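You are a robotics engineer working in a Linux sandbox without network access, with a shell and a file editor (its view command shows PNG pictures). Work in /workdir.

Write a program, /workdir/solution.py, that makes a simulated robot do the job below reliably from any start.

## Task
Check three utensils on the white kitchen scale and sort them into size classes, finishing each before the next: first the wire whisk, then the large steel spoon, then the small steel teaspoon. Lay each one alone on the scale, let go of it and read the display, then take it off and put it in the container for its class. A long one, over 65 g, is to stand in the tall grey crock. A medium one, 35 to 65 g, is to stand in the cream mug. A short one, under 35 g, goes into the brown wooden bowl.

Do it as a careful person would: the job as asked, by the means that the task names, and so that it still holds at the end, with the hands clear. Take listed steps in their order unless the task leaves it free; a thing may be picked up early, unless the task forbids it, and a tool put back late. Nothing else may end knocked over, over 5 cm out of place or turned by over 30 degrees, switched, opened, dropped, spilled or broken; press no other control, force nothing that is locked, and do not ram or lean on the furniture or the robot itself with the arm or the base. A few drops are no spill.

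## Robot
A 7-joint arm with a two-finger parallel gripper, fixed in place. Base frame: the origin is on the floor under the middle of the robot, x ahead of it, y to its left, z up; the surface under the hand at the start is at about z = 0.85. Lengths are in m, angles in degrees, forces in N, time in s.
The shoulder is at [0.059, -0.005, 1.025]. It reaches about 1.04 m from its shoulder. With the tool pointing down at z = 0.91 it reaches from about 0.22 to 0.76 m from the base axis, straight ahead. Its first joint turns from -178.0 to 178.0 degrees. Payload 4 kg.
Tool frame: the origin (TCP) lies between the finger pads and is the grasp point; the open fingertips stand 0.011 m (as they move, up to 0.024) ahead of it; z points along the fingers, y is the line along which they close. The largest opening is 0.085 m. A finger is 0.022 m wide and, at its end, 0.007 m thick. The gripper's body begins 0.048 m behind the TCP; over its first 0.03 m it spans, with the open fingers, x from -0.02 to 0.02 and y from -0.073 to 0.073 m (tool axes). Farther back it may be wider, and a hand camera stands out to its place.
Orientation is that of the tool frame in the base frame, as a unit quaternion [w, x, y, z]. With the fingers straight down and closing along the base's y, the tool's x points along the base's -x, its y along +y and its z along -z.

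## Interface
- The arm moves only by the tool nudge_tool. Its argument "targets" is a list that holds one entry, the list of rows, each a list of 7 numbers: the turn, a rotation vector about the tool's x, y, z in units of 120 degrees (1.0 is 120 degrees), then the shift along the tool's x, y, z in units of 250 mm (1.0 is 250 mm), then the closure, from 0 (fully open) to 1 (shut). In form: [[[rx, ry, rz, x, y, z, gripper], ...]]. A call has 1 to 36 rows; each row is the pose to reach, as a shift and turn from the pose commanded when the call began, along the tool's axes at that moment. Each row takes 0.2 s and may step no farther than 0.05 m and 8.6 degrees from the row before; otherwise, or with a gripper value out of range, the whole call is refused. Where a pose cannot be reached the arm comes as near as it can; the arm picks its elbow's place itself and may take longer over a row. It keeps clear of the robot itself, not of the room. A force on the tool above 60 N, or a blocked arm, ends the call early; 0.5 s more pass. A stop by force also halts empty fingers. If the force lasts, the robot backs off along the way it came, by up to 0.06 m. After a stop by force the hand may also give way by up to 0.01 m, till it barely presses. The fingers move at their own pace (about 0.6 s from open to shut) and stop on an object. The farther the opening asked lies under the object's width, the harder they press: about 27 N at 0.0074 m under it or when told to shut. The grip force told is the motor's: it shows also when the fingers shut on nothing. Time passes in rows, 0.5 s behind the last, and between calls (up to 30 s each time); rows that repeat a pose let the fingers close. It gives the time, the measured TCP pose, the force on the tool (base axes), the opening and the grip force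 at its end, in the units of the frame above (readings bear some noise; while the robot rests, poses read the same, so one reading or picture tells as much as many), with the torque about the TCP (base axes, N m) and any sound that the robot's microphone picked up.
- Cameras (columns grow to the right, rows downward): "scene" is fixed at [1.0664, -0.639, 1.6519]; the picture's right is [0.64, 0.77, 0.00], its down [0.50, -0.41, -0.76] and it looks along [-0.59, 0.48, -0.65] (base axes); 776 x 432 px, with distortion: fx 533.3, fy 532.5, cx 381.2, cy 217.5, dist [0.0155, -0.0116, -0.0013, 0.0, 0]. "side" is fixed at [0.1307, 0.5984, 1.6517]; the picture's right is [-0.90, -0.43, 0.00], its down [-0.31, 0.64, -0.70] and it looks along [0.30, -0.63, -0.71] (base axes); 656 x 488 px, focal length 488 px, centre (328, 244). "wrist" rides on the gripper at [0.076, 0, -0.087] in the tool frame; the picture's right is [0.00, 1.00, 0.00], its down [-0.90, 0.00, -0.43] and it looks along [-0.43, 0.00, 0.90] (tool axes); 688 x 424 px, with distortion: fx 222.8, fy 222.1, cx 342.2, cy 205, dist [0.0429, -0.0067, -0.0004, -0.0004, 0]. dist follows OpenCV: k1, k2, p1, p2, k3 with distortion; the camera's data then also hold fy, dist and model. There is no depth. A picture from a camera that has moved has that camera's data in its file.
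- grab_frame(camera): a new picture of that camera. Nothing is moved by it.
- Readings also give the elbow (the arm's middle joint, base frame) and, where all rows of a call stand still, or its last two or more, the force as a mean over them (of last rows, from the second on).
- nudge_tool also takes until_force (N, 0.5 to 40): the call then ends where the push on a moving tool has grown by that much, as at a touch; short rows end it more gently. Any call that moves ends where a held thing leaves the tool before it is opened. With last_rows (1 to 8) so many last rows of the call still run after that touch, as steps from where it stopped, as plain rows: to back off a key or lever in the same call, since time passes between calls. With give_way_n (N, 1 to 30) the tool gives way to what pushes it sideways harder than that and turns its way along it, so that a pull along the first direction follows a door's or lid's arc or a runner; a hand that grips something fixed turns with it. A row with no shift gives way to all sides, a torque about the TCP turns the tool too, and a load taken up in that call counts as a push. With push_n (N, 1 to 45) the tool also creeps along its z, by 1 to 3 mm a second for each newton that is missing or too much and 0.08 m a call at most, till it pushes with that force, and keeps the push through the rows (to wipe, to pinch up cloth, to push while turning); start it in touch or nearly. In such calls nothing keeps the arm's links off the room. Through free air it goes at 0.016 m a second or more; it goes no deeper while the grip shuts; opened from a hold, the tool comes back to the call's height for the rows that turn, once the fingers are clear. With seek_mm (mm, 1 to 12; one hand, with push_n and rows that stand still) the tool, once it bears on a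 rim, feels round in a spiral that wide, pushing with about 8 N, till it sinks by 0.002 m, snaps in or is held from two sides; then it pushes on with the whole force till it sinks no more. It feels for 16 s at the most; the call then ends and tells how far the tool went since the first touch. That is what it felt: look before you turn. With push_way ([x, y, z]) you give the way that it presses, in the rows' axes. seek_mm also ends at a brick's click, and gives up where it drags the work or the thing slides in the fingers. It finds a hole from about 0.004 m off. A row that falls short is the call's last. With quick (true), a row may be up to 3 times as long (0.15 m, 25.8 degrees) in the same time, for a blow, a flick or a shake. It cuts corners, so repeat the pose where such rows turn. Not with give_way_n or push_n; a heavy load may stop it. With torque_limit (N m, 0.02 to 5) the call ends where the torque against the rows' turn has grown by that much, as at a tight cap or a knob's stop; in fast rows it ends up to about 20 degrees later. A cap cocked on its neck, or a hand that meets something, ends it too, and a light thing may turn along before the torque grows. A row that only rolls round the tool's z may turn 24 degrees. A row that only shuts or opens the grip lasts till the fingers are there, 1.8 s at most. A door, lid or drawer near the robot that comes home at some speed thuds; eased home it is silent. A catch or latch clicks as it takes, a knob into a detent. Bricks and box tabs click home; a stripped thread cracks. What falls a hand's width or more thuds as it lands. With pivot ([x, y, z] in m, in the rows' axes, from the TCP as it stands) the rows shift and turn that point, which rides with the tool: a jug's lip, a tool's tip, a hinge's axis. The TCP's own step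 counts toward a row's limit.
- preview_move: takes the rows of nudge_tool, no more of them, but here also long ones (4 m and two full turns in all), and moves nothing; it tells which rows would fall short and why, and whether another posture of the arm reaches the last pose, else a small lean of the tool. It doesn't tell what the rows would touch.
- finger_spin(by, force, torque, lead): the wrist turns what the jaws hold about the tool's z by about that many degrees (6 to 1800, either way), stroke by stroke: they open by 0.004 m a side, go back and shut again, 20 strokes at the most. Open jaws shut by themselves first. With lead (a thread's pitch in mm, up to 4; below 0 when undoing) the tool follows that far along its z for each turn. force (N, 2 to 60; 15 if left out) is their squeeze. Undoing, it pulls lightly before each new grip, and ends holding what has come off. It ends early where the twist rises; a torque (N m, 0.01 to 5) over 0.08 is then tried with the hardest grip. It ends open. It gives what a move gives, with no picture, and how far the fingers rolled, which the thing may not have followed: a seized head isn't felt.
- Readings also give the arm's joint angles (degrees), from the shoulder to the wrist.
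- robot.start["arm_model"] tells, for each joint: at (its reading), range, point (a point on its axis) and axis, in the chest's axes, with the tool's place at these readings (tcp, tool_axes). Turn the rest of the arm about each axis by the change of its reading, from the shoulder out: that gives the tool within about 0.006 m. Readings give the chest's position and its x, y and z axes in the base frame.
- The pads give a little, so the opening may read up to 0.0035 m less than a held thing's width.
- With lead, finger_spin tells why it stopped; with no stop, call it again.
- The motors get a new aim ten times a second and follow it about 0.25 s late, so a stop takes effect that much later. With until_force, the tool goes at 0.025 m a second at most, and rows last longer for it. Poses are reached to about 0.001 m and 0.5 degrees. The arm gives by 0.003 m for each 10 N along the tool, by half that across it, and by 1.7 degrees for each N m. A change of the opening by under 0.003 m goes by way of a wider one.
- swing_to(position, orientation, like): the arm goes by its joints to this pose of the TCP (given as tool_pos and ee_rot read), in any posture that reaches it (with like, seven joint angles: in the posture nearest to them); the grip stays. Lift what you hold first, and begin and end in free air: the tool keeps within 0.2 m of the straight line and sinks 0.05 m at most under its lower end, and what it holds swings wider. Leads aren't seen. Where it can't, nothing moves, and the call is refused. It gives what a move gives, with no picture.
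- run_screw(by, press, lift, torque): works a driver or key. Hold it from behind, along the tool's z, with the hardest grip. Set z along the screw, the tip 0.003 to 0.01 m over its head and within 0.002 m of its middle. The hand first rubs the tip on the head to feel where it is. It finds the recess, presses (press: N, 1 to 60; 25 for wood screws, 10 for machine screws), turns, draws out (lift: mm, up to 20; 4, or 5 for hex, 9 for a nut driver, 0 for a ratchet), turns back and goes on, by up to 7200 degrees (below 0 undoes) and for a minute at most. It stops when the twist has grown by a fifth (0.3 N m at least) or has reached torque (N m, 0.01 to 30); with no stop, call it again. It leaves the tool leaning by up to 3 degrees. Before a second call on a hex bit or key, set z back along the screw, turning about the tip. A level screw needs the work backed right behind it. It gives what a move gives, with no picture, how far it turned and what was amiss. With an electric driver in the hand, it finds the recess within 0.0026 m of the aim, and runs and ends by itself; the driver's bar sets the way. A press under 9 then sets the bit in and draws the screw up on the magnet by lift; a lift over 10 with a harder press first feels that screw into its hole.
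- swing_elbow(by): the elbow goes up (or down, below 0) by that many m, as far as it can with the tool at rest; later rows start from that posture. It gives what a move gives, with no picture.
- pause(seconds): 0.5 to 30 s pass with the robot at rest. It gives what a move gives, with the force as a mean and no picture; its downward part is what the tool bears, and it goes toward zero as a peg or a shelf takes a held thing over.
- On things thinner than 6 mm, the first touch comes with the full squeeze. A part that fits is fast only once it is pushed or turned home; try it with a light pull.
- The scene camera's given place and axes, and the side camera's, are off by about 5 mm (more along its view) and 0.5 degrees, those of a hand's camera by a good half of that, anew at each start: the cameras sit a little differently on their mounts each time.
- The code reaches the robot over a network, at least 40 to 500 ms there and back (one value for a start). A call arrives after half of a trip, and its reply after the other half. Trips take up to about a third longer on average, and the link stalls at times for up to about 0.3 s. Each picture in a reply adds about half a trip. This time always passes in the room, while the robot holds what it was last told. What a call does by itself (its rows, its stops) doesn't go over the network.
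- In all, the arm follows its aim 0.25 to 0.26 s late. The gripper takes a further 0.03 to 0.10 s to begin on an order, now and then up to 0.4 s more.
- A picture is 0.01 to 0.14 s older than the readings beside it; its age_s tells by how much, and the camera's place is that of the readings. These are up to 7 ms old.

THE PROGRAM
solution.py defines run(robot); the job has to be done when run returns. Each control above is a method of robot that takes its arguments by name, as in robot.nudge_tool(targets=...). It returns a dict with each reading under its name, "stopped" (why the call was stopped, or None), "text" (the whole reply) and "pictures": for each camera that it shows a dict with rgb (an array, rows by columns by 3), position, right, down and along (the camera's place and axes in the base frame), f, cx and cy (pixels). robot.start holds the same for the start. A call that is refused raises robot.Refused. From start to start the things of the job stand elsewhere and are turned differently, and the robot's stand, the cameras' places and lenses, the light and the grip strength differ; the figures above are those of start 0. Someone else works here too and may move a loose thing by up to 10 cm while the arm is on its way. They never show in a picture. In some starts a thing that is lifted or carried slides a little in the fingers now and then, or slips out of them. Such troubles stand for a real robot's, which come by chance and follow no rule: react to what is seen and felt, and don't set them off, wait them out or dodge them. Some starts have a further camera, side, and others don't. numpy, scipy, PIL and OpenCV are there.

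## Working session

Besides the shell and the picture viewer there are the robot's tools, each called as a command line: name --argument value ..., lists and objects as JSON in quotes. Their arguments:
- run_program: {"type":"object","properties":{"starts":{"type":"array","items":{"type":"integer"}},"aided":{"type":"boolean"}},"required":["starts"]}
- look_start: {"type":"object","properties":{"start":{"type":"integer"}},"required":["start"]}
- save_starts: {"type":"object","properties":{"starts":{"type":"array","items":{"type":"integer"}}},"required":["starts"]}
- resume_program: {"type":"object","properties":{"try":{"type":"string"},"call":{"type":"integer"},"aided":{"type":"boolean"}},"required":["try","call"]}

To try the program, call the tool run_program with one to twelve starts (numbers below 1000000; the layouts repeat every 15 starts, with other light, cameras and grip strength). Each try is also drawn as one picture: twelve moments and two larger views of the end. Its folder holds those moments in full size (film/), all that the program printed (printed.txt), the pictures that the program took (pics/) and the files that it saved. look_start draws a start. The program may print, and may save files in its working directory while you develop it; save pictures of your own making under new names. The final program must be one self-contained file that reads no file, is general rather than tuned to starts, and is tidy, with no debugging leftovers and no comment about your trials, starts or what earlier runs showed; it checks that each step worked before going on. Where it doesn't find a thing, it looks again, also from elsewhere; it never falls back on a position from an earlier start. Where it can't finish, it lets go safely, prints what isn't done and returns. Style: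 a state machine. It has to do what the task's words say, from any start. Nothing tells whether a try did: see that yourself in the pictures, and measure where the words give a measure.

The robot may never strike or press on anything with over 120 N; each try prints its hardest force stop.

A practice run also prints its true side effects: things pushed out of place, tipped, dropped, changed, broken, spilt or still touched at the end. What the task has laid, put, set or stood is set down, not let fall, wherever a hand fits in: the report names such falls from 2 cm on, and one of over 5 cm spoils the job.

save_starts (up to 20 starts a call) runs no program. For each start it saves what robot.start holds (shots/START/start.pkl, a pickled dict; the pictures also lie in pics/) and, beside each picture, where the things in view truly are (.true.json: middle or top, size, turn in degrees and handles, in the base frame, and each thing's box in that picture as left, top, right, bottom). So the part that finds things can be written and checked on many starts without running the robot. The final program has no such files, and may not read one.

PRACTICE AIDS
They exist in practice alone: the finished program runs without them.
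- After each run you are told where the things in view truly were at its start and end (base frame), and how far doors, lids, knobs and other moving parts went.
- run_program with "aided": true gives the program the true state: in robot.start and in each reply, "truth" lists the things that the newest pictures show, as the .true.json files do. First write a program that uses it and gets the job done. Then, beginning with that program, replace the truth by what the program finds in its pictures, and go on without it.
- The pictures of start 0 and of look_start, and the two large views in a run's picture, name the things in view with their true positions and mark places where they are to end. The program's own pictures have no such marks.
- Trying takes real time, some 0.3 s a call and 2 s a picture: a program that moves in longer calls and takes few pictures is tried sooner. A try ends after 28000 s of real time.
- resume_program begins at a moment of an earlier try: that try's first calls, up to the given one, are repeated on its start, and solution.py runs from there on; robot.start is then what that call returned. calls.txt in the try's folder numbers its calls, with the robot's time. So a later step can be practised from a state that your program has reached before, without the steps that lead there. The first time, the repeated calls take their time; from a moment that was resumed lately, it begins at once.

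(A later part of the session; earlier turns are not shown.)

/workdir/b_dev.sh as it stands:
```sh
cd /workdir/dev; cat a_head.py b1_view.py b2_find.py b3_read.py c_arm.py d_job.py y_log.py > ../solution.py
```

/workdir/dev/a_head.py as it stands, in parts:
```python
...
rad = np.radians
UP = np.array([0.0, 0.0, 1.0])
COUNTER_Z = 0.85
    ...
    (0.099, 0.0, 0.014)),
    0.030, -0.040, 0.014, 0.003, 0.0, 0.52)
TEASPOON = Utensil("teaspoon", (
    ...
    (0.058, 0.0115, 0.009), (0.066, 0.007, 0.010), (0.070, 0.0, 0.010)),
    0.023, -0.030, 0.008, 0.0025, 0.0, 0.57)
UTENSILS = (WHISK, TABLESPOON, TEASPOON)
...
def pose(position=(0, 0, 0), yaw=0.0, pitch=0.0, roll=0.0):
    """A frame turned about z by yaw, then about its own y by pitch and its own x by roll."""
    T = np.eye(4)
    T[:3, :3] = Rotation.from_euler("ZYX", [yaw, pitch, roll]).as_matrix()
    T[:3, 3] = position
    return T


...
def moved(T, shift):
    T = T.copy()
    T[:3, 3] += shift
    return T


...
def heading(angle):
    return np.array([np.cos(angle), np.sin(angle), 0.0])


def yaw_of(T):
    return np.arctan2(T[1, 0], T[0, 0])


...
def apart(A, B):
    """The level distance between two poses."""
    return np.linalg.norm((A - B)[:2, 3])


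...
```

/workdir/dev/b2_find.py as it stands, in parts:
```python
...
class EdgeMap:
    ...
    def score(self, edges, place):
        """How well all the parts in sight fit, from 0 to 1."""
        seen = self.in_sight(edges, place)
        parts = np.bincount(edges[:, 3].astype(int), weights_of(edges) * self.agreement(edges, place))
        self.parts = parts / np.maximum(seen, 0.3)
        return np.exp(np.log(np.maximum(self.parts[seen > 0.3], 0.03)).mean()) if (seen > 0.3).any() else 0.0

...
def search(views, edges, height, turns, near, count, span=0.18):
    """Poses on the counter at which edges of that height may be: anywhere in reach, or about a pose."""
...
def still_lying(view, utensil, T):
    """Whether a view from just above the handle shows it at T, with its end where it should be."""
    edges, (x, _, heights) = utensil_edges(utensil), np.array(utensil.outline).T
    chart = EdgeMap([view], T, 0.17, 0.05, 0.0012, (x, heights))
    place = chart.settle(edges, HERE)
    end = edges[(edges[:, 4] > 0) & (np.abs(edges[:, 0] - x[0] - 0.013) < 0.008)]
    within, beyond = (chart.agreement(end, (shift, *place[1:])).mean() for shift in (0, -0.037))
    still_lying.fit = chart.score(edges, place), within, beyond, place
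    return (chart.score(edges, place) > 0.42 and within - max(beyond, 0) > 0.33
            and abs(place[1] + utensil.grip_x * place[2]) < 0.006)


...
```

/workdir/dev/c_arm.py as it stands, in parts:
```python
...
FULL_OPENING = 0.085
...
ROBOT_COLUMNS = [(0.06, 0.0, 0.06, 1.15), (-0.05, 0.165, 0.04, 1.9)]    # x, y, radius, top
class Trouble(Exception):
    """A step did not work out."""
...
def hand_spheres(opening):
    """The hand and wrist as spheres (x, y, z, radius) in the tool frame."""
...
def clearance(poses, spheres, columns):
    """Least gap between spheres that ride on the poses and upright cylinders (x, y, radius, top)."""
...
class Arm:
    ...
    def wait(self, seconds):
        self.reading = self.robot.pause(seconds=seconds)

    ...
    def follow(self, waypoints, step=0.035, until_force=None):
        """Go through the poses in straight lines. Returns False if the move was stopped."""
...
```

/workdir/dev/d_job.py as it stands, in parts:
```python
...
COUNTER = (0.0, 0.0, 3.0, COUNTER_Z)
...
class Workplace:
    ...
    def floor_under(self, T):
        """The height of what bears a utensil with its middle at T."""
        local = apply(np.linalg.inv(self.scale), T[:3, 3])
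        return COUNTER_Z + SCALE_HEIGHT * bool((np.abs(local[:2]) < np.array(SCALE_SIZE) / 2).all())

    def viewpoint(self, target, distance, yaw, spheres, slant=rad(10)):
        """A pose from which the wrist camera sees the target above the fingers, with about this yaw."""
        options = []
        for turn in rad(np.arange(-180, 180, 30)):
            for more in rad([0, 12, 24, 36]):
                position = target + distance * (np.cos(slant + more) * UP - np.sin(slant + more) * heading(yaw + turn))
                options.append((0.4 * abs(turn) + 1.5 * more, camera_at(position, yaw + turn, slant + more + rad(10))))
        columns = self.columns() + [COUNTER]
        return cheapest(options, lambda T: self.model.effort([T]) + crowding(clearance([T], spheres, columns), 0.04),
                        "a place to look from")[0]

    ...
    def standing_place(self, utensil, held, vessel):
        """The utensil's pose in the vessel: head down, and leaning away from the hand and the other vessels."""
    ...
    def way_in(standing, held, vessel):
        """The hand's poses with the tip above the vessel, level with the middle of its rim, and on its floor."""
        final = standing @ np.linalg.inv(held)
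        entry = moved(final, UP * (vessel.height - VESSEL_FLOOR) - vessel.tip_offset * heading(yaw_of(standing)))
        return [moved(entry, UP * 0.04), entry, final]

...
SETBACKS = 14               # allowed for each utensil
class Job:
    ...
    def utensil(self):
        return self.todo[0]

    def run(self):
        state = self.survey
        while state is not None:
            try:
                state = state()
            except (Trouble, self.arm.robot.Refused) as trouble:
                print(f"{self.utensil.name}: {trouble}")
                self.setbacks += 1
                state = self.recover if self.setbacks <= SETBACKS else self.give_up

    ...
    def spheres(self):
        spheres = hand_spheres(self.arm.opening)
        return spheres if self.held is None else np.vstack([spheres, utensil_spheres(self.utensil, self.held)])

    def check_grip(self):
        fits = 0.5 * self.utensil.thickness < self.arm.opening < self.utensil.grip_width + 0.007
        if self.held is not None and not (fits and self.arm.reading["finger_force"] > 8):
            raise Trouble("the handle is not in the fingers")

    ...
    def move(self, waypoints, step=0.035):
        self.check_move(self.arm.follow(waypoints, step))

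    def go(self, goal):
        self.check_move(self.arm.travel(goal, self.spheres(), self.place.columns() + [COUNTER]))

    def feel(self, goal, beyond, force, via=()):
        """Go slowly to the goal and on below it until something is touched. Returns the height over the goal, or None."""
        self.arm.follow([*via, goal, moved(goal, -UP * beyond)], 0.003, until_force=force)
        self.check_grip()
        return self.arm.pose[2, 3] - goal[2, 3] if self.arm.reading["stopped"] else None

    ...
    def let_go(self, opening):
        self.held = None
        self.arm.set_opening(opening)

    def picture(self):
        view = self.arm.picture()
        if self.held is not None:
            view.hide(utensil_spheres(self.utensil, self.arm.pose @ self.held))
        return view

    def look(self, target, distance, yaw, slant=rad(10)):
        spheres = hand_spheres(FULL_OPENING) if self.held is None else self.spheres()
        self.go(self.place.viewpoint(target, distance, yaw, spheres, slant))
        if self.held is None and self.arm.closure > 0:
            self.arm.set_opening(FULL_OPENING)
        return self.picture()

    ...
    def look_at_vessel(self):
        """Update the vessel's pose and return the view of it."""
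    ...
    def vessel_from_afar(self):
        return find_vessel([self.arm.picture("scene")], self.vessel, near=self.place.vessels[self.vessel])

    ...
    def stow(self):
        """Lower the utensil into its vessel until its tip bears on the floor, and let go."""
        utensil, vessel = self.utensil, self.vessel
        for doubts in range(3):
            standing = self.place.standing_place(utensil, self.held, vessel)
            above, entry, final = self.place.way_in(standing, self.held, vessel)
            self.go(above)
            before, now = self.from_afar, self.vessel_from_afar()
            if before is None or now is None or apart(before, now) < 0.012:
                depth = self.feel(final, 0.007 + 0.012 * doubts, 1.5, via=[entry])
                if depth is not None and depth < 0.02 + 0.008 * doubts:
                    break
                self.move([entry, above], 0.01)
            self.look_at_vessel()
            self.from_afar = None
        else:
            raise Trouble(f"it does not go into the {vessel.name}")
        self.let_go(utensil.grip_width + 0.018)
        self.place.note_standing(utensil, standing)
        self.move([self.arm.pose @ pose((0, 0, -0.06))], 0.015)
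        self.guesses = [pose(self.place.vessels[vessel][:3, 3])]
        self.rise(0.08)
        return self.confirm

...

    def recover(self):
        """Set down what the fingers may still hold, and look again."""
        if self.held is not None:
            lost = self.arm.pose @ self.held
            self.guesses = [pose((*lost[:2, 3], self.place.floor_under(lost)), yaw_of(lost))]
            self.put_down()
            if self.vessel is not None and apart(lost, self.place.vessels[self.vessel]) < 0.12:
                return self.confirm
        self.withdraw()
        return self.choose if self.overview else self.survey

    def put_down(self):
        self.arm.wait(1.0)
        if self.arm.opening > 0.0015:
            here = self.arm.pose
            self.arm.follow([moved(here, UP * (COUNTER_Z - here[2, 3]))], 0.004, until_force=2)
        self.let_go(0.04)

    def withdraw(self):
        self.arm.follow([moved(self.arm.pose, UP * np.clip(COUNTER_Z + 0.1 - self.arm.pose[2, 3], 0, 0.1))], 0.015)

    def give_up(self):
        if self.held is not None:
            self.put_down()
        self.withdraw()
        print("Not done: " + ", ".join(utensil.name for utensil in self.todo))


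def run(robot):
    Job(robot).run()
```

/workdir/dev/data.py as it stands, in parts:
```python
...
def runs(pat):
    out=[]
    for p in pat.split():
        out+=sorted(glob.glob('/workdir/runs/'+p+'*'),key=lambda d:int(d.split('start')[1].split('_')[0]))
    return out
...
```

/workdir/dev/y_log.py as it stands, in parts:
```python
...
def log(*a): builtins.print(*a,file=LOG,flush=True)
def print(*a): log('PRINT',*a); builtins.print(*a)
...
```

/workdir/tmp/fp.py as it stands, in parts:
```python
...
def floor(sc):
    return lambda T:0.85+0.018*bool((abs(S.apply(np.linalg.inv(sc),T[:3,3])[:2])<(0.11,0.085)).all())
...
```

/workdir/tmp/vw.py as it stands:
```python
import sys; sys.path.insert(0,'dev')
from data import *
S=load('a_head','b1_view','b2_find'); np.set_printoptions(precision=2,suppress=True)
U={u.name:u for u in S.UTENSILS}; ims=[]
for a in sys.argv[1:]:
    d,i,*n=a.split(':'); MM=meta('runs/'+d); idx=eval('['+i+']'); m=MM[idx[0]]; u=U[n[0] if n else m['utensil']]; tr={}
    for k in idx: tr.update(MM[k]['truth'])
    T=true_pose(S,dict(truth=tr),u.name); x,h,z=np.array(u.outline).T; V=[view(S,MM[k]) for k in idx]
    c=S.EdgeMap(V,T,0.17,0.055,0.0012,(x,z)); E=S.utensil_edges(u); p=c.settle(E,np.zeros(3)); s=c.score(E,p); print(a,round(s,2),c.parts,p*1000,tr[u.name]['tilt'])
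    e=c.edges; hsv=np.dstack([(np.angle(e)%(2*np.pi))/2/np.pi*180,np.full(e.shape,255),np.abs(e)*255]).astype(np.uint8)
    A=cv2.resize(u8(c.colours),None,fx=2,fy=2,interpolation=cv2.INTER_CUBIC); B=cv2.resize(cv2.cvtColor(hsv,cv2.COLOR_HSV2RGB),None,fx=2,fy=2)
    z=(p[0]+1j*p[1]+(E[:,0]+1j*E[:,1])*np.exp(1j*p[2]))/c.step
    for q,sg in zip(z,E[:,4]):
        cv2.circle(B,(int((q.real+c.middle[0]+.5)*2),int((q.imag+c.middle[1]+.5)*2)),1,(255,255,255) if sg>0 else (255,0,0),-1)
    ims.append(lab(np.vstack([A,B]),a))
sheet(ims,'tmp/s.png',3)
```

View /workdir/tmp/s.png

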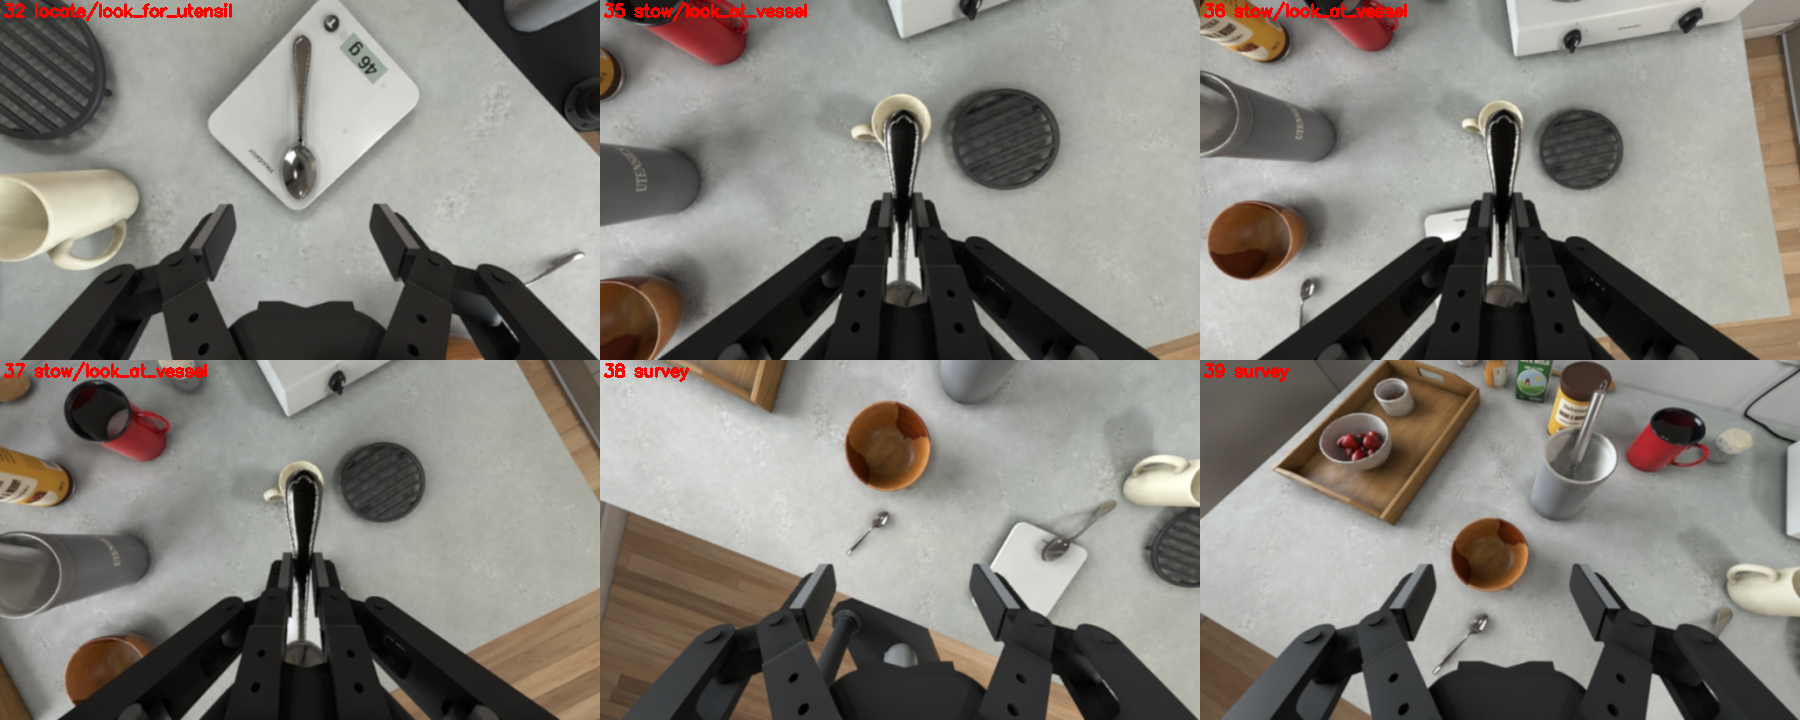

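```bash
cd /workdir; export OMP_NUM_THREADS=1 OPENBLAS_NUM_THREADS=1
cat > dev/ed.py <<'E'
def edit(path,*pairs):
    path='/workdir/dev/'+path; s=open(path).read()
    for a,b in pairs:
        assert s.count(a)==1,(path,a,s.count(a))
        s=s.replace(a,b)
    open(path,'w').write(s)
def between(path,a,b,new):
    path='/workdir/dev/'+path; s=open(path).read(); i=s.index(a); j=s.index(b,i)
    open(path,'w').write(s[:i]+new+s[j:])
E
python - <<'E'
import sys; sys.path.insert(0,'dev')
from ed import *
edit('a_head.py',("0.0, 0.52)","0.0, 0.47)"),("0.0, 0.57)","0.0, 0.55)"))
edit('b2_find.py',('''    return (chart.score(edges, place) > 0.42 and within - max(beyond, 0) > 0.33
            and abs(place[1] + utensil.grip_x * place[2]) < 0.006)''','''    return (chart.score(edges, place) > 0.33 and within - max(beyond, 0) > 0.3
            and abs(place[0]) < 0.025 and abs(place[1] + utensil.grip_x * place[2]) < 0.006)'''))
edit('d_job.py',
('''    def viewpoint(self, target, distance, yaw, spheres, slant=rad(10)):
        """A pose from which the wrist camera sees the target above the fingers, with about this yaw."""''',
'''    def viewpoint(self, target, distance, yaw, slant, aside, spheres):
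        """A pose with about this yaw from which the wrist camera sees the target above the fingers, or aside of them."""'''),
('''                options.append((0.4 * abs(turn)''','''                position += aside * heading(yaw + turn + np.pi / 2)
                options.append((0.4 * abs(turn)'''),
('''        spheres = hand_spheres(FULL_OPENING) if self.held is None else self.spheres()
        self.go(self.place.viewpoint(target, distance, yaw, spheres, slant))
''','''        aside, spheres = (0.0, hand_spheres(FULL_OPENING)) if self.held is None else (0.14, self.spheres())
        self.go(self.place.viewpoint(target, distance, yaw, slant, aside, spheres))
'''),
('''    def check_grip(self):
        fits = 0.5 * self.utensil.thickness < self.arm.opening < self.utensil.grip_width + 0.007
        if self.held is not None and not (fits and self.arm.reading["finger_force"] > 8):
''','''    def has_handle(self):
        fits = 0.5 * self.utensil.thickness < self.arm.opening < self.utensil.grip_width + 0.007
        return fits and self.arm.reading["finger_force"] > 8

    def check_grip(self):
        if self.held is not None and not self.has_handle():
'''))
between('d_job.py','        for doubts in range(3):','        else:\n            raise Trouble(f"it does not go','''        for attempt in range(3):
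            standing = self.place.standing_place(utensil, self.held, vessel)
            above, entry, final = self.place.way_in(standing, self.held, vessel)
            self.go(above)
            before, now = self.from_afar, self.vessel_from_afar()
            seen = before is not None and now is not None
            if not seen or apart(before, now) < 0.012:
                # Unless the vessel has just been seen there, stop short of the counter, which lies below its floor.
                height = self.feel(final, 0.025 if seen or attempt else 0.007, 1.5, via=[entry])
                if height is not None and height < 0.02 + 0.008 * attempt:
                    break
                self.move([entry, above], 0.01)
            self.look_at_vessel()
            self.from_afar = None
''')
between('d_job.py','    def recover(self):','def run(robot)','''    def recover(self):
        """Get clear, and go back to the step from which the utensil can be dealt with again."""
        if self.held is not None:
            if self.has_handle() and self.vessel is not None:
                self.vessel = None
                self.withdraw()
                return self.lay
            lost = self.arm.pose @ self.held
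            self.guesses = [pose((*lost[:2, 3], self.place.floor_under(lost)), yaw_of(lost))]
            self.put_down()
            if self.vessel is not None and apart(lost, self.place.vessels[self.vessel]) < 0.12:
                self.withdraw()
                return self.confirm
        self.withdraw()
        return self.choose if self.overview else self.survey

    def give_up(self):
        print("Not done: " + ", ".join(utensil.name for utensil in self.todo))
        if self.held is not None:
            self.put_down()
        self.withdraw()


''')
edit('d_job.py',('''    def picture(self):
''','''    def put_down(self):
        """Lower what the fingers may still hold until it bears on something, and open them."""
        self.arm.wait(1.0)
        if self.arm.opening > 0.0015:
            here = self.arm.pose
            self.arm.follow([moved(here, UP * (COUNTER_Z - here[2, 3]))], 0.004, until_force=2)
        self.let_go(0.04)

    def withdraw(self):
        """Rise until the hand, with what it holds, is clear of the known things."""
        lifts = [moved(self.arm.pose, UP * height) for height in np.arange(0, 0.21, 0.02)]
        columns = self.place.columns()[len(ROBOT_COLUMNS):] + [COUNTER]
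        self.arm.follow([next((T for T in lifts if clearance([T], self.spheres(), columns) > 0.04), lifts[-1])], 0.015)

    def picture(self):
'''),
('''                self.setbacks += 1
                state = self.recover if self.setbacks <= SETBACKS else self.give_up''','''                self.setbacks += 1
                state = None if state == self.give_up else self.recover if self.setbacks <= SETBACKS else self.give_up'''))
E
sh b_dev.sh
cat > tmp/su.py <<'E'
import sys,re; sys.path.insert(0,'dev')
from data import runs
import numpy as np
np.set_printoptions(precision=1,suppress=True,linewidth=200)
ALL={}
for d in runs(sys.argv[1]):
    L=open(d+'/log.txt').read().split('\n'); out=[]; u='whisk'; pic=None
    for i,l in enumerate(L):
        if l.startswith('=='): u=l.split()[2]; st=l.split()[1]
        if l.startswith('  pic'): pic=l.split()[1]; cam=l.split()[-1]
        if l.startswith('PRINT') and not re.search(r' g, for|: in the',l):
            p=[x for x in L[:i] if x.startswith('  mv') or x.startswith('    >')][-1]
            out.append(f'[{pic}] {l[6:]} <- {p.strip()[:int(sys.argv[2]) if len(sys.argv)>2 else 130]}')
        m=re.search(r'ERR (\S+) (\S+) (\S+) tilt (\d+)',l); e=np.array(m.groups(),float) if m else None
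        if l.startswith('    > find_utensil'):
            s=eval(l[l.index('{'):])[u[:3]]; s=s[0] if s else 0
            if 'None' in l: out.append(f'[{pic}] {st} {u} None {s}')
            else:
                ALL.setdefault(u,[]).append(s)
                if e is not None and (abs(e[0])>8 or abs(e[1])>4.5 or abs(e[2])>4): out.append(f'[{pic}] {st} {u} err {e} {s}')
        elif l.startswith('    > find_vessel') or l.startswith('    > find_scale'):
            if 'None' in l: out.append(f'[{pic}] {cam} {l.strip()}')
            elif e is not None and np.hypot(*e[:2])>(20 if cam=='scene' else 7): out.append(f'[{pic}] {cam} {l.split()[1:3]} err {e}')
        elif l.startswith('    > likely'):
            if e is None or np.hypot(*e[:2])>15: out.append(f'[{pic}] likely {u} first is off {e}')
        elif l.startswith('    > read_d'):
            w=l.split(); ALL.setdefault('ocr',[]).append(-float(w[3])/float(w[4]))
            if w[2] not in('0','75','46','24'): out.append(f'[{pic}] {l.strip()}')
        elif l.startswith('    > has_g'):
            ALL.setdefault('gain '+u,[]).append(int(l.split()[-1]))
        elif l.startswith('  mv') and ('SHORT' in l or 'REFUSED' in l or ('stopped' in l and 'feel' not in l)): out.append(f'[{pic}] '+l.strip()[:230])
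        elif l.startswith('  mv') and '/feel' in l:
            m=re.search(r'dz (\S+)',l); k=l.split()[1].split('/')[0]
            if not m: out.append(f'[{pic}] {u} {k} not felt')
            else: ALL.setdefault('dz '+k+' '+u,[]).append(1000*float(m.group(1)))
        elif 'Traceback' in l: out.append('\n'.join(L[i:][-8:]))
    print(d.split('/')[-1],[l for l in L if l.startswith('END')],*out,sep='\n    ' if out else ' ')
print(' | '.join(f'{k} {min(v):.2f} {np.median(v):.2f} {max(v):.2f}' for k,v in sorted(ALL.items())))
E
python tmp/su.py 012; python tmp/vw.py 012_start33:32 012_start30:21 012_start30:26 012_start33:45 012_start30:12 012_start30:15 >/dev/null; grep -n "pic " runs/012_start33/log.txt | sed -n 30,50p | awk '{printf "%s %s, ",$3,$4}'
```

```text
012_start30
    ['END 380.6']
    [22] tablespoon: it is not seen between the fingers <- > still_lying False 0.05 -0.01 -0.00 [-6.  6. 56.] [0.313 0.058 0.85 ] -68 ERR -20.8 -43.7 -7.6 tilt 0
    [26] tablespoon: it is not seen between the fingers <- > still_lying False 0.39 0.74 0.00 [-5.  2. 47.] [0.362 0.061 0.85 ] -60 ERR 1.8 0.1 0.5 tilt 0
    [35] tablespoon: the handle is not in the fingers <- mv pick/rise 245.8 [ 0.5022 -0.1165  0.9543] [0.1, 0.0, 0.3] 0.0 17.3 [-15  25   0  92   0  63  60]
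012_start31
    ['END 600.2']
    [9] whisk: it is not seen between the fingers <- > still_lying False 0.39 0.76 0.62 [-53. -11.  80.] [ 0.583 -0.024  0.85 ] 91 ERR 54.8 17.4 0.7 tilt 0
    [34] tablespoon stow not felt
    [35] wrist > find_vessel mug None (in view)
    [36] wrist > find_vessel mug None (in view)
    [37] wrist > find_vessel mug None (in view)
    [37] tablespoon: the mug is not where it was <- > find_vessel mug None (in view)
    [37] mv recover/put_down 331.8 [0.577  0.2846 0.8764] [0.3, -0.1, 1.5] 0.0128 24.4 [ 36  34   6 101  10  21 -24] dz 0.0264 stopped in row 6: the force on the tool
012_start33
    ['END 483.2']
    [16] whisk: it is not seen between the fingers <- > still_lying False 0.71 0.32 0.11 [2. 1. 3.] [0.341 0.154 0.868] -132 ERR -3.0 -3.6 2.6 tilt 0
    [24] tablespoon: it is not seen between the fingers <- > still_lying False 0.04 -0.04 -0.09 [  6.   9. -92.] [0.252 0.33  0.85 ] 1 ERR -25.5 40.5 12.9 tilt 0
dz lay tablespoon 7.00 7.50 8.70 | dz lay teaspoon 7.80 7.90 8.50 | dz lay whisk 6.90 7.10 7.30 | dz pick tablespoon 21.10 21.30 22.10 | dz pick teaspoon 21.70 21.80 22.00 | dz pick whisk 20.70 20.75 21.10 | dz stow tablespoon 1.80 4.30 4.50 | dz stow teaspoon 3.20 3.80 5.30 | dz stow whisk 6.30 7.20 17.10 | gain tablespoon 265.00 335.00 409.00 | gain teaspoon 1020.00 1161.00 1213.00 | gain whisk 1219.00 1276.00 1396.00 | ocr -0.76 -0.52 -0.41 | tablespoon 0.52 0.62 0.75 | teaspoon 0.58 0.71 0.83 | whisk 0.50 0.67 0.71
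29 weigh/look_at_scale, 30 weigh/look_at_scale, 31 weigh/look_for_utensil, 32 inspect/look_at_vessel, 33 inspect/vessel_from_afar, 34 locate/look_for_utensil, 35 pick, 36 stow/vessel_from_afar, 37 confirm/look_at_vessel, 38 check_scale/look_at_scale, 39 check_scale/look_at_scale, 40 locate/look_for_utensil, 41 pick, 42 weigh/look_at_scale, 43 weigh/look_at_scale, 44 weigh/look_for_utensil, 45 inspect/look_at_vessel, 46 inspect/vessel_from_afar, 47 locate/look_for_utensil, 48 pick, 49 stow/vessel_from_afar, 
```

run_program --starts '[32,34,35,36,37,38,39,40,41,42,43,44]' --aided true

```text
start 32: the program ran to its end; ended at 551 s after 231 calls; force stops 0; side effects: none; picture: runs/013_start32/film.png
truly, at the start (base frame, m): whisk middle [0.706, 0.014, 0.873], turned 131.0 degrees; kitchen scale pan top [0.481, 0.181, 0.868], turned -45.0 degrees; utensil crock middle [0.478, 0.639, 0.93], turned 179.0 degrees; tablespoon middle [0.247, 0.119, 0.859], turned 140.0 degrees; mug middle [0.701, 0.29, 0.897], turned -45.0 degrees; teaspoon middle [0.305, 0.251, 0.857], turned -37.0 degrees; wooden bowl middle [0.229, 0.513, 0.882], turned -94.0 degrees; kitchen scale middle [0.469, 0.168, 0.859], turned -45.0 degrees; kitchen scale tare button middle [0.447, 0.068, 0.869], slid to -0.0 (shut 0.0, open 0.002)
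truly, at the end (base frame, m): whisk middle [0.491, 0.648, 0.97], turned -131.0 degrees; kitchen scale pan top [0.481, 0.181, 0.868], turned -45.0 degrees; utensil crock middle [0.478, 0.639, 0.93], turned 179.0 degrees; tablespoon middle [0.715, 0.316, 0.934], turned -154.0 degrees; mug middle [0.701, 0.29, 0.897], turned -45.0 degrees; teaspoon middle [0.241, 0.544, 0.895], turned -108.0 degrees; wooden bowl middle [0.229, 0.514, 0.882], turned -94.0 degrees; strawberry middle [0.099, 0.838, 0.889], turned -109.0 degrees; strawberry middle [0.144, 0.851, 0.912], turned 151.0 degrees; kitchen scale middle [0.469, 0.168, 0.859], turned -45.0 degrees; cereal bowl middle [0.113, 0.863, 0.893], turned -45.0 degrees; strawberry middle [0.093, 0.871, 0.909], turned -21.0 degrees; strawberry middle [0.139, 0.879, 0.891], turned 57.0 degrees
truly, parts that move: kitchen scale tare button slides from 0 (shut) to 2 (open) mm: -0 at the start, -0 to -0 on the way, -0 at the end; left hot plate heat dial turns from 210 (shut) to 0 (open) degrees: 210 at the start, 210 to 210 on the way, 210 at the end; right hot plate heat dial turns from 210 (shut) to 0 (open) degrees: 210 at the start, 210 to 210 on the way, 210 at the end; dial turns from 0 (shut) to 355 (open) degrees: 0 at the start, 0 to 0 on the way, 0 at the end
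whisk: it is not seen between the fingers
whisk: 75 g, for the crock
whisk: in the crock
tablespoon: 46 g, for the mug
tablespoon: in the mug
teaspoon: 24 g, for the bowl
teaspoon: the teaspoon is out of reach
teaspoon: the teaspoon is out of reach
teaspoon: the teaspoon is out of reach
teaspoon: the teaspoon is out of reach
teaspoon: the teaspoon is out of reach
teaspoon: the teaspoon is out of reach
teaspoon: the teaspoon is out of reach
teaspoon: the teaspoon is out of reach
teaspoon: the teaspoon is out of reach
teaspoon: the teaspoon is out of reach
teaspoon: the teaspoon is out of reach
teaspoon: the teaspoon is out of reach
teaspoon: the teaspoon is out of reach
teaspoon: the teaspoon is out of reach
teaspoon: the teaspoon is out of reach
Not done: teaspoon

start 34: the program ran to its end; ended at 408 s after 200 calls; force stops 0; side effects: none; picture: runs/013_start34/film.png
truly, at the start (base frame, m): whisk middle [0.74, -0.188, 0.873], turned 15.0 degrees; kitchen scale pan top [0.6, 0.062, 0.868], turned -45.0 degrees; utensil crock middle [0.68, 0.243, 0.93], turned 116.0 degrees; tablespoon middle [0.341, 0.088, 0.859], turned -123.0 degrees; mug middle [0.819, 0.17, 0.897], turned -45.0 degrees; teaspoon middle [0.192, 0.17, 0.857], turned 128.0 degrees; wooden bowl middle [0.565, 0.575, 0.882], turned -16.0 degrees; kitchen scale tare button middle [0.566, -0.051, 0.869], slid to -0.0 (shut 0.0, open 0.002); kitchen scale middle [0.588, 0.049, 0.859], turned -45.0 degrees
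truly, at the end (base frame, m): whisk middle [0.688, 0.254, 0.969], turned -121.0 degrees; kitchen scale pan top [0.6, 0.062, 0.868], turned -45.0 degrees; utensil crock middle [0.68, 0.243, 0.93], turned 116.0 degrees; tablespoon middle [0.819, 0.211, 0.934], turned -118.0 degrees; mug middle [0.819, 0.17, 0.897], turned -45.0 degrees; teaspoon middle [0.585, 0.601, 0.895], turned -130.0 degrees; wooden bowl middle [0.566, 0.576, 0.882], turned -15.0 degrees; cereal tin lid middle [0.774, 0.633, 0.989], turned -39.0 degrees; strawberry middle [0.286, 0.709, 0.912], turned 151.0 degrees; strawberry middle [0.278, 0.697, 0.891], turned -162.0 degrees; cereal tin middle [0.774, 0.633, 0.92], turned -39.0 degrees; strawberry middle [0.281, 0.737, 0.891], turned 57.0 degrees; strawberry middle [0.241, 0.696, 0.889], turned -109.0 degrees; cereal bowl middle [0.255, 0.721, 0.893], turned -45.0 degrees; strawberry middle [0.259, 0.721, 0.882], turned -176.0 degrees; strawberry middle [0.235, 0.729, 0.909], turned -21.0 degrees
truly, parts that move: kitchen scale tare button slides from 0 (shut) to 2 (open) mm: -0 at the start, -0 to -0 on the way, -0 at the end; dial turns from 0 (shut) to 355 (open) degrees: 0 at the start, 0 to 0 on the way, 0 at the end; left hot plate heat dial turns from 210 (shut) to 0 (open) degrees: 210 at the start, 210 to 210 on the way, 210 at the end
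whisk: the handle is not in the fingers
whisk: the handle is not in the fingers
whisk: 75 g, for the crock
whisk: in the crock
tablespoon: 46 g, for the mug
tablespoon: in the mug
teaspoon: 24 g, for the bowl
teaspoon: in the bowl

start 35: the program ran to its end; ended at 455 s after 207 calls; force stops 0; side effects: none; picture: runs/013_start35/film.png
truly, at the start (base frame, m): whisk middle [0.298, -0.446, 0.873], turned -116.0 degrees; kitchen scale pan top [0.468, -0.193, 0.868], turned -90.0 degrees; utensil crock middle [0.695, 0.052, 0.93], turned -160.0 degrees; tablespoon middle [0.442, -0.03, 0.859], turned 7.0 degrees; mug middle [0.7, -0.271, 0.897], turned -90.0 degrees; teaspoon middle [0.354, 0.163, 0.857], turned -49.0 degrees; wooden bowl middle [0.528, 0.233, 0.882], turned -180.0 degrees
truly, at the end (base frame, m): whisk middle [0.711, 0.054, 0.969], turned -172.0 degrees; kitchen scale pan top [0.468, -0.193, 0.868], turned -90.0 degrees; utensil crock middle [0.695, 0.052, 0.93], turned -160.0 degrees; tablespoon middle [0.728, -0.265, 0.934], turned 159.0 degrees; mug middle [0.7, -0.271, 0.897], turned -90.0 degrees; teaspoon middle [0.56, 0.245, 0.895], turned -157.0 degrees; wooden bowl middle [0.529, 0.234, 0.882], turned 177.0 degrees; kitchen scale middle [0.45, -0.193, 0.859], turned -90.0 degrees; strawberry middle [0.663, 0.522, 0.889], turned -154.0 degrees; strawberry middle [0.704, 0.499, 0.912], turned 106.0 degrees
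truly, parts that move: kitchen scale tare button slides from 0 (shut) to 2 (open) mm: -0 at the start, -0 to -0 on the way, -0 at the end; dial turns from 0 (shut) to 355 (open) degrees: 0 at the start, 0 to 0 on the way, 0 at the end; left hot plate heat dial turns from 210 (shut) to 0 (open) degrees: 210 at the start, 210 to 210 on the way, 210 at the end
whisk: it is not seen between the fingers
whisk: it is not seen between the fingers
whisk: 75 g, for the crock
whisk: it is not seen between the fingers
whisk: in the crock
tablespoon: 46 g, for the mug
tablespoon: in the mug
teaspoon: 24 g, for the bowl
teaspoon: in the bowl

start 36: the program ran to its end; ended at 361 s after 182 calls; force stops 0; side effects: none; picture: runs/013_start36/film.png
truly, at the start (base frame, m): whisk middle [0.416, -0.115, 0.873], turned -117.0 degrees; kitchen scale pan top [0.468, 0.173, 0.868], turned -90.0 degrees; utensil crock middle [0.726, 0.263, 0.93], turned -137.0 degrees; tablespoon middle [0.397, 0.373, 0.859], turned 4.0 degrees; mug middle [0.745, 0.059, 0.897], turned -1.0 degrees; teaspoon middle [0.39, 0.669, 0.857], turned -66.0 degrees; wooden bowl middle [0.595, 0.547, 0.882], turned 14.0 degrees
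truly, at the end (base frame, m): whisk middle [0.741, 0.265, 0.97], turned -163.0 degrees; kitchen scale pan top [0.468, 0.173, 0.868], turned -90.0 degrees; utensil crock middle [0.726, 0.263, 0.93], turned -137.0 degrees; tablespoon middle [0.757, 0.063, 0.934], turned -178.0 degrees; mug middle [0.745, 0.059, 0.897], turned -1.0 degrees; teaspoon middle [0.618, 0.567, 0.895], turned -135.0 degrees; wooden bowl middle [0.595, 0.547, 0.882], turned 14.0 degrees; kitchen scale middle [0.45, 0.173, 0.859], turned -90.0 degrees; kitchen scale tare button middle [0.364, 0.118, 0.869], slid to -0.0 (shut 0.0, open 0.002)
truly, parts that move: kitchen scale tare button slides from 0 (shut) to 2 (open) mm: -0 at the start, -0 to -0 on the way, -0 at the end; left hot plate heat dial turns from 210 (shut) to 0 (open) degrees: 210 at the start, 210 to 210 on the way, 210 at the end; dial turns from 0 (shut) to 355 (open) degrees: 0 at the start, 0 to 0 on the way, 0 at the end; right hot plate heat dial turns from 210 (shut) to 0 (open) degrees: 210 at the start, 210 to 210 on the way, 210 at the end
whisk: 75 g, for the crock
whisk: the handle is not in the fingers
whisk: in the crock
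tablespoon: 46 g, for the mug
tablespoon: in the mug
teaspoon: 24 g, for the bowl
teaspoon: in the bowl

start 37: the program ran to its end; ended at 433 s after 176 calls; force stops 0; side effects: none; picture: runs/013_start37/film.png
truly, at the start (base frame, m): whisk middle [0.319, -0.462, 0.873], turned -52.0 degrees; kitchen scale pan top [0.418, -0.088, 0.868], turned -90.0 degrees; utensil crock middle [0.785, 0.225, 0.93], turned -81.0 degrees; tablespoon middle [0.289, 0.156, 0.859], turned -124.0 degrees; mug middle [0.622, -0.131, 0.897], turned 116.0 degrees; teaspoon middle [0.369, 0.311, 0.857], turned -169.0 degrees; wooden bowl middle [0.548, 0.137, 0.882], turned 131.0 degrees
truly, at the end (base frame, m): whisk middle [0.798, 0.228, 0.97], turned -157.0 degrees; kitchen scale pan top [0.418, -0.088, 0.868], turned -90.0 degrees; utensil crock middle [0.785, 0.225, 0.93], turned -81.0 degrees; tablespoon middle [0.658, -0.158, 0.934], turned 162.0 degrees; mug middle [0.622, -0.131, 0.897], turned 116.0 degrees; teaspoon middle [0.582, 0.142, 0.895], turned -167.0 degrees; wooden bowl middle [0.549, 0.138, 0.882], turned 129.0 degrees; kitchen scale middle [0.4, -0.088, 0.859], turned -90.0 degrees; kitchen scale tare button middle [0.314, -0.143, 0.869], slid to -0.0 (shut 0.0, open 0.002)
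truly, parts that move: kitchen scale tare button slides from 0 (shut) to 2 (open) mm: -0 at the start, -0 to -0 on the way, -0 at the end; left hot plate heat dial turns from 210 (shut) to 0 (open) degrees: 210 at the start, 210 to 210 on the way, 210 at the end; dial turns from 0 (shut) to 355 (open) degrees: 0 at the start, 0 to 0 on the way, 0 at the end; right hot plate heat dial turns from 210 (shut) to 0 (open) degrees: 210 at the start, 210 to 210 on the way, 210 at the end
whisk: 75 g, for the crock
whisk: in the crock
tablespoon: 46 g, for the mug
tablespoon: in the mug
teaspoon: 24 g, for the bowl
teaspoon: in the bowl

start 38: the program ran to its end; ended at 426 s after 205 calls; force stops 0; side effects: none; picture: runs/013_start38/film.png
truly, at the start (base frame, m): whisk middle [0.302, -0.562, 0.873], turned 89.0 degrees; kitchen scale pan top [0.427, -0.2, 0.868], turned -90.0 degrees; utensil crock middle [0.597, -0.017, 0.93], turned -115.0 degrees; tablespoon middle [0.294, -0.003, 0.859], turned 95.0 degrees; mug middle [0.752, -0.267, 0.897], turned 150.0 degrees; teaspoon middle [0.426, 0.062, 0.857], turned -161.0 degrees; wooden bowl middle [0.735, 0.235, 0.882], turned 160.0 degrees
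truly, at the end (base frame, m): whisk middle [0.611, -0.023, 0.97], turned 175.0 degrees; kitchen scale pan top [0.427, -0.2, 0.868], turned -90.0 degrees; utensil crock middle [0.597, -0.017, 0.93], turned -115.0 degrees; tablespoon middle [0.797, -0.286, 0.934], turned 158.0 degrees; mug middle [0.752, -0.267, 0.897], turned 150.0 degrees; teaspoon middle [0.769, 0.248, 0.896], turned -161.0 degrees; wooden bowl middle [0.736, 0.235, 0.882], turned 162.0 degrees; cereal tin lid middle [0.995, 0.2, 0.989], turned -84.0 degrees; cereal tin middle [0.995, 0.2, 0.92], turned -84.0 degrees; strawberry middle [0.704, 0.599, 0.912], turned 106.0 degrees; strawberry middle [0.69, 0.596, 0.891], turned 153.0 degrees; enamel milk pot middle [0.946, -0.078, 0.9], turned -115.0 degrees
truly, parts that move: kitchen scale tare button slides from 0 (shut) to 2 (open) mm: -0 at the start, -0 to -0 on the way, -0 at the end; left hot plate heat dial turns from 210 (shut) to 0 (open) degrees: 210 at the start, 210 to 210 on the way, 210 at the end; dial turns from 0 (shut) to 355 (open) degrees: 0 at the start, 0 to 0 on the way, 0 at the end; right hot plate heat dial turns from 210 (shut) to 0 (open) degrees: 210 at the start, 210 to 210 on the way, 210 at the end
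whisk: the handle is not in the fingers
whisk: the handle is not in the fingers
whisk: 75 g, for the crock
whisk: in the crock
tablespoon: 46 g, for the mug
tablespoon: in the mug
teaspoon: 24 g, for the bowl
teaspoon: in the bowl

start 39: the program ran to its end; ended at 492 s after 202 calls; force stops 0; side effects: none; picture: runs/013_start39/film.png
truly, at the start (base frame, m): whisk middle [0.296, -0.518, 0.873], turned 38.0 degrees; kitchen scale pan top [0.418, -0.255, 0.868], turned -90.0 degrees; utensil crock middle [0.637, -0.185, 0.93], turned 167.0 degrees; tablespoon middle [0.411, -0.042, 0.859], turned -177.0 degrees; mug middle [0.65, -0.333, 0.897], turned -90.0 degrees; teaspoon middle [0.298, 0.207, 0.857], turned 15.0 degrees; wooden bowl middle [0.709, 0.062, 0.882], turned 156.0 degrees; kitchen scale tare button middle [0.314, -0.31, 0.869], slid to -0.0 (shut 0.0, open 0.002); kitchen scale middle [0.4, -0.255, 0.859], turned -90.0 degrees
truly, at the end (base frame, m): whisk middle [0.651, -0.187, 0.97], turned 166.0 degrees; kitchen scale pan top [0.418, -0.255, 0.868], turned -90.0 degrees; utensil crock middle [0.637, -0.185, 0.93], turned 167.0 degrees; tablespoon middle [0.679, -0.307, 0.934], turned -163.0 degrees; mug middle [0.65, -0.333, 0.897], turned -90.0 degrees; teaspoon middle [0.298, 0.207, 0.857], turned 15.0 degrees; wooden bowl middle [0.709, 0.062, 0.882], turned 156.0 degrees; kitchen scale middle [0.4, -0.255, 0.859], turned -90.0 degrees; kitchen scale tare button middle [0.314, -0.31, 0.869], slid to -0.0 (shut 0.0, open 0.002); trivet middle [0.605, -0.53, 0.859], turned -86.0 degrees
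truly, parts that move: kitchen scale tare button slides from 0 (shut) to 2 (open) mm: -0 at the start, -0 to -0 on the way, -0 at the end; dial turns from 0 (shut) to 355 (open) degrees: 0 at the start, 0 to 0 on the way, 0 at the end; left hot plate heat dial turns from 210 (shut) to 0 (open) degrees: 210 at the start, 210 to 210 on the way, 210 at the end
whisk: 75 g, for the crock
whisk: in the crock
tablespoon: 46 g, for the mug
tablespoon: the mug is not where it was
tablespoon: the mug is not where it was
tablespoon: 46 g, for the mug
tablespoon: the mug is not where it was
CRASH

start 40: the program ran to its end; ended at 393 s after 184 calls; force stops 0; side effects: none; picture: runs/013_start40/film.png
truly, at the start (base frame, m): whisk middle [0.27, -0.032, 0.872], turned 15.0 degrees; kitchen scale pan top [0.418, 0.143, 0.868], turned -90.0 degrees; utensil crock middle [0.688, 0.317, 0.93], turned -154.0 degrees; tablespoon middle [0.246, 0.537, 0.859], turned -147.0 degrees; mug middle [0.763, 0.138, 0.897], turned -8.0 degrees; teaspoon middle [0.373, 0.347, 0.857], turned 63.0 degrees; wooden bowl middle [0.483, 0.549, 0.882], turned 56.0 degrees
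truly, at the end (base frame, m): whisk middle [0.701, 0.326, 0.969], turned -149.0 degrees; kitchen scale pan top [0.418, 0.143, 0.868], turned -90.0 degrees; utensil crock middle [0.688, 0.317, 0.93], turned -154.0 degrees; tablespoon middle [0.775, 0.146, 0.934], turned -169.0 degrees; mug middle [0.763, 0.138, 0.897], turned -8.0 degrees; teaspoon middle [0.506, 0.577, 0.896], turned -128.0 degrees; wooden bowl middle [0.483, 0.549, 0.882], turned 56.0 degrees; kitchen scale middle [0.4, 0.143, 0.859], turned -90.0 degrees; kitchen scale tare button middle [0.314, 0.088, 0.869], slid to -0.0 (shut 0.0, open 0.002)
truly, parts that move: kitchen scale tare button slides from 0 (shut) to 2 (open) mm: -0 at the start, -0 to -0 on the way, -0 at the end; left hot plate heat dial turns from 210 (shut) to 0 (open) degrees: 210 at the start, 210 to 210 on the way, 210 at the end; dial turns from 0 (shut) to 355 (open) degrees: 0 at the start, 0 to 0 on the way, 0 at the end; right hot plate heat dial turns from 210 (shut) to 0 (open) degrees: 210 at the start, 210 to 210 on the way, 210 at the end
whisk: the handle is not in the fingers
whisk: 75 g, for the crock
whisk: in the crock
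tablespoon: 46 g, for the mug
tablespoon: in the mug
teaspoon: 24 g, for the bowl
teaspoon: in the bowl

start 41: the program ran to its end; ended at 657 s after 306 calls; force stops 0; side effects: none; picture: runs/013_start41/film.png
truly, at the start (base frame, m): whisk middle [0.321, -0.397, 0.873], turned -130.0 degrees; kitchen scale pan top [0.468, -0.104, 0.868], turned -90.0 degrees; utensil crock middle [0.803, 0.19, 0.93], turned 150.0 degrees; tablespoon middle [0.384, 0.294, 0.859], turned 166.0 degrees; mug middle [0.7, -0.182, 0.897], turned -90.0 degrees; teaspoon middle [0.295, 0.061, 0.857], turned -123.0 degrees; wooden bowl middle [0.552, 0.118, 0.882], turned 4.0 degrees
truly, at the end (base frame, m): whisk middle [0.816, 0.194, 0.97], turned -164.0 degrees; kitchen scale pan top [0.468, -0.104, 0.868], turned -90.0 degrees; utensil crock middle [0.803, 0.19, 0.93], turned 150.0 degrees; tablespoon middle [0.689, -0.124, 0.86], turned -153.0 degrees; mug middle [0.7, -0.182, 0.897], turned -90.0 degrees; teaspoon middle [0.295, 0.061, 0.857], turned -123.0 degrees; wooden bowl middle [0.552, 0.118, 0.882], turned 4.0 degrees; kitchen scale middle [0.45, -0.104, 0.859], turned -90.0 degrees; kitchen scale tare button middle [0.364, -0.159, 0.869], slid to -0.0 (shut 0.0, open 0.002); trivet middle [0.655, -0.379, 0.859], turned -86.0 degrees; enamel milk pot middle [0.987, 0.018, 0.9], turned -115.0 degrees
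truly, parts that move: kitchen scale tare button slides from 0 (shut) to 2 (open) mm: -0 at the start, -0 to -0 on the way, -0 at the end; dial turns from 0 (shut) to 355 (open) degrees: 0 at the start, 0 to 0 on the way, 0 at the end; left hot plate heat dial turns from 210 (shut) to 0 (open) degrees: 210 at the start, 210 to 210 on the way, 210 at the end
whisk: the handle is not in the fingers
whisk: 75 g, for the crock
whisk: it is not seen between the fingers
whisk: in the crock
tablespoon: 46 g, for the mug
tablespoon: the handle is not in the fingers
tablespoon: the handle is not in the fingers
tablespoon: the handle is not in the fingers
tablespoon: the handle is not in the fingers
tablespoon: the handle is not in the fingers
tablespoon: the handle is not in the fingers
tablespoon: the handle is not in the fingers
tablespoon: the handle is not in the fingers
tablespoon: it is not seen between the fingers
tablespoon: the handle is not in the fingers
tablespoon: the handle is not in the fingers
tablespoon: the tablespoon is out of reach
tablespoon: the tablespoon is out of reach
tablespoon: the tablespoon is out of reach
tablespoon: the tablespoon is out of reach
Not done: tablespoon, teaspoon

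start 42: the program ran to its end; ended at 469 s after 235 calls; force stops 0; side effects: none; picture: runs/013_start42/film.png
truly, at the start (base frame, m): whisk middle [0.711, -0.091, 0.873], turned -33.0 degrees; kitchen scale pan top [0.495, 0.167, 0.868], turned -45.0 degrees; utensil crock middle [0.631, 0.443, 0.93], turned 57.0 degrees; tablespoon middle [0.312, 0.107, 0.859], turned 129.0 degrees; mug middle [0.755, 0.265, 0.897], turned -130.0 degrees; teaspoon middle [0.161, 0.474, 0.857], turned 145.0 degrees; wooden bowl middle [0.379, 0.639, 0.882], turned 146.0 degrees
truly, at the end (base frame, m): whisk middle [0.658, 0.456, 0.978], turned -154.0 degrees; kitchen scale pan top [0.495, 0.167, 0.868], turned -45.0 degrees; utensil crock middle [0.631, 0.443, 0.93], turned 57.0 degrees; tablespoon middle [0.794, 0.291, 0.934], turned -160.0 degrees; mug middle [0.755, 0.265, 0.897], turned -130.0 degrees; teaspoon middle [0.397, 0.675, 0.897], turned -117.0 degrees; wooden bowl middle [0.379, 0.639, 0.882], turned 146.0 degrees; cereal tin lid middle [0.633, 0.774, 0.989], turned -39.0 degrees; strawberry middle [0.145, 0.851, 0.912], turned 151.0 degrees; strawberry middle [0.137, 0.839, 0.891], turned -162.0 degrees; cereal tin middle [0.633, 0.774, 0.92], turned -39.0 degrees; strawberry middle [0.099, 0.838, 0.889], turned -109.0 degrees; strawberry middle [0.14, 0.879, 0.891], turned 57.0 degrees; cereal bowl middle [0.113, 0.863, 0.893], turned -45.0 degrees; strawberry middle [0.118, 0.862, 0.882], turned -176.0 degrees; strawberry middle [0.094, 0.871, 0.909], turned -21.0 degrees
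truly, parts that move: kitchen scale tare button slides from 0 (shut) to 2 (open) mm: -0 at the start, -0 to -0 on the way, -0 at the end; dial turns from 0 (shut) to 355 (open) degrees: 0 at the start, 0 to 0 on the way, 0 at the end; left hot plate heat dial turns from 210 (shut) to 0 (open) degrees: 210 at the start, 210 to 210 on the way, 210 at the end; right hot plate heat dial turns from 210 (shut) to 0 (open) degrees: 210 at the start, 210 to 210 on the way, 210 at the end
whisk: it is not seen between the fingers
whisk: the handle is not in the fingers
whisk: it was not found
whisk: 75 g, for the crock
whisk: in the crock
tablespoon: 46 g, for the mug
tablespoon: the handle is not in the fingers
tablespoon: in the mug
teaspoon: 24 g, for the bowl
teaspoon: in the bowl

start 43: the program ran to its end; ended at 375 s after 185 calls; force stops 0; side effects: none; picture: runs/013_start43/film.png
truly, at the start (base frame, m): whisk middle [0.651, -0.138, 0.873], turned -162.0 degrees; kitchen scale pan top [0.505, 0.157, 0.868], turned -45.0 degrees; utensil crock middle [0.594, 0.395, 0.93], turned -99.0 degrees; tablespoon middle [0.287, 0.294, 0.859], turned -30.0 degrees; mug middle [0.716, 0.242, 0.897], turned 126.0 degrees; teaspoon middle [0.204, 0.49, 0.857], turned -27.0 degrees; wooden bowl middle [0.451, 0.661, 0.882], turned -14.0 degrees; kitchen scale middle [0.492, 0.144, 0.859], turned -45.0 degrees; kitchen scale tare button middle [0.47, 0.045, 0.869], slid to -0.0 (shut 0.0, open 0.002)
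truly, at the end (base frame, m): whisk middle [0.617, 0.408, 0.978], turned -147.0 degrees; kitchen scale pan top [0.505, 0.157, 0.868], turned -45.0 degrees; utensil crock middle [0.594, 0.395, 0.93], turned -99.0 degrees; tablespoon middle [0.755, 0.239, 0.934], turned -163.0 degrees; mug middle [0.716, 0.242, 0.897], turned 126.0 degrees; teaspoon middle [0.469, 0.689, 0.895], turned -121.0 degrees; wooden bowl middle [0.451, 0.661, 0.882], turned -14.0 degrees; cereal tin lid middle [0.562, 0.845, 0.989], turned -39.0 degrees; cereal tin middle [0.562, 0.845, 0.92], turned -39.0 degrees; enamel milk pot middle [0.785, 0.61, 0.9], turned -70.0 degrees
truly, parts that move: kitchen scale tare button slides from 0 (shut) to 2 (open) mm: -0 at the start, -0 to -0 on the way, -0 at the end; left hot plate heat dial turns from 210 (shut) to 0 (open) degrees: 210 at the start, 210 to 210 on the way, 210 at the end; dial turns from 0 (shut) to 355 (open) degrees: 0 at the start, 0 to 0 on the way, 0 at the end; right hot plate heat dial turns from 210 (shut) to 0 (open) degrees: 210 at the start, 210 to 210 on the way, 210 at the end
whisk: the handle is not in the fingers
whisk: 75 g, for the crock
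whisk: in the crock
tablespoon: 46 g, for the mug
tablespoon: in the mug
teaspoon: 24 g, for the bowl
teaspoon: in the bowl

start 44: the program ran to its end; ended at 444 s after 199 calls; force stops 0; side effects: none; picture: runs/013_start44/film.png
truly, at the start (base frame, m): whisk middle [0.567, -0.096, 0.873], turned -5.0 degrees; kitchen scale pan top [0.484, 0.177, 0.868], turned -45.0 degrees; utensil crock middle [0.644, 0.46, 0.93], turned 36.0 degrees; tablespoon middle [0.306, 0.107, 0.859], turned 129.0 degrees; mug middle [0.704, 0.286, 0.897], turned -45.0 degrees; teaspoon middle [0.356, 0.339, 0.857], turned 28.0 degrees; wooden bowl middle [0.417, 0.525, 0.882], turned -131.0 degrees
truly, at the end (base frame, m): whisk middle [0.657, 0.467, 0.97], turned -143.0 degrees; kitchen scale pan top [0.484, 0.177, 0.868], turned -45.0 degrees; utensil crock middle [0.644, 0.46, 0.93], turned 36.0 degrees; tablespoon middle [0.718, 0.312, 0.934], turned -153.0 degrees; mug middle [0.703, 0.286, 0.897], turned -45.0 degrees; teaspoon middle [0.44, 0.552, 0.896], turned -125.0 degrees; wooden bowl middle [0.417, 0.525, 0.882], turned -131.0 degrees; kitchen scale middle [0.472, 0.165, 0.859], turned -45.0 degrees; kitchen scale tare button middle [0.45, 0.065, 0.869], slid to -0.0 (shut 0.0, open 0.002); cereal tin lid middle [0.633, 0.774, 0.989], turned -39.0 degrees
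truly, parts that move: kitchen scale tare button slides from 0 (shut) to 2 (open) mm: -0 at the start, -0 to -0 on the way, -0 at the end; dial turns from 0 (shut) to 355 (open) degrees: 0 at the start, 0 to 0 on the way, 0 at the end; left hot plate heat dial turns from 210 (shut) to 0 (open) degrees: 210 at the start, 210 to 210 on the way, 210 at the end
whisk: it is not seen between the fingers
whisk: 75 g, for the crock
whisk: in the crock
tablespoon: the handle is not in the fingers
tablespoon: 46 g, for the mug
tablespoon: in the mug
teaspoon: 24 g, for the bowl
teaspoon: in the bowl
```

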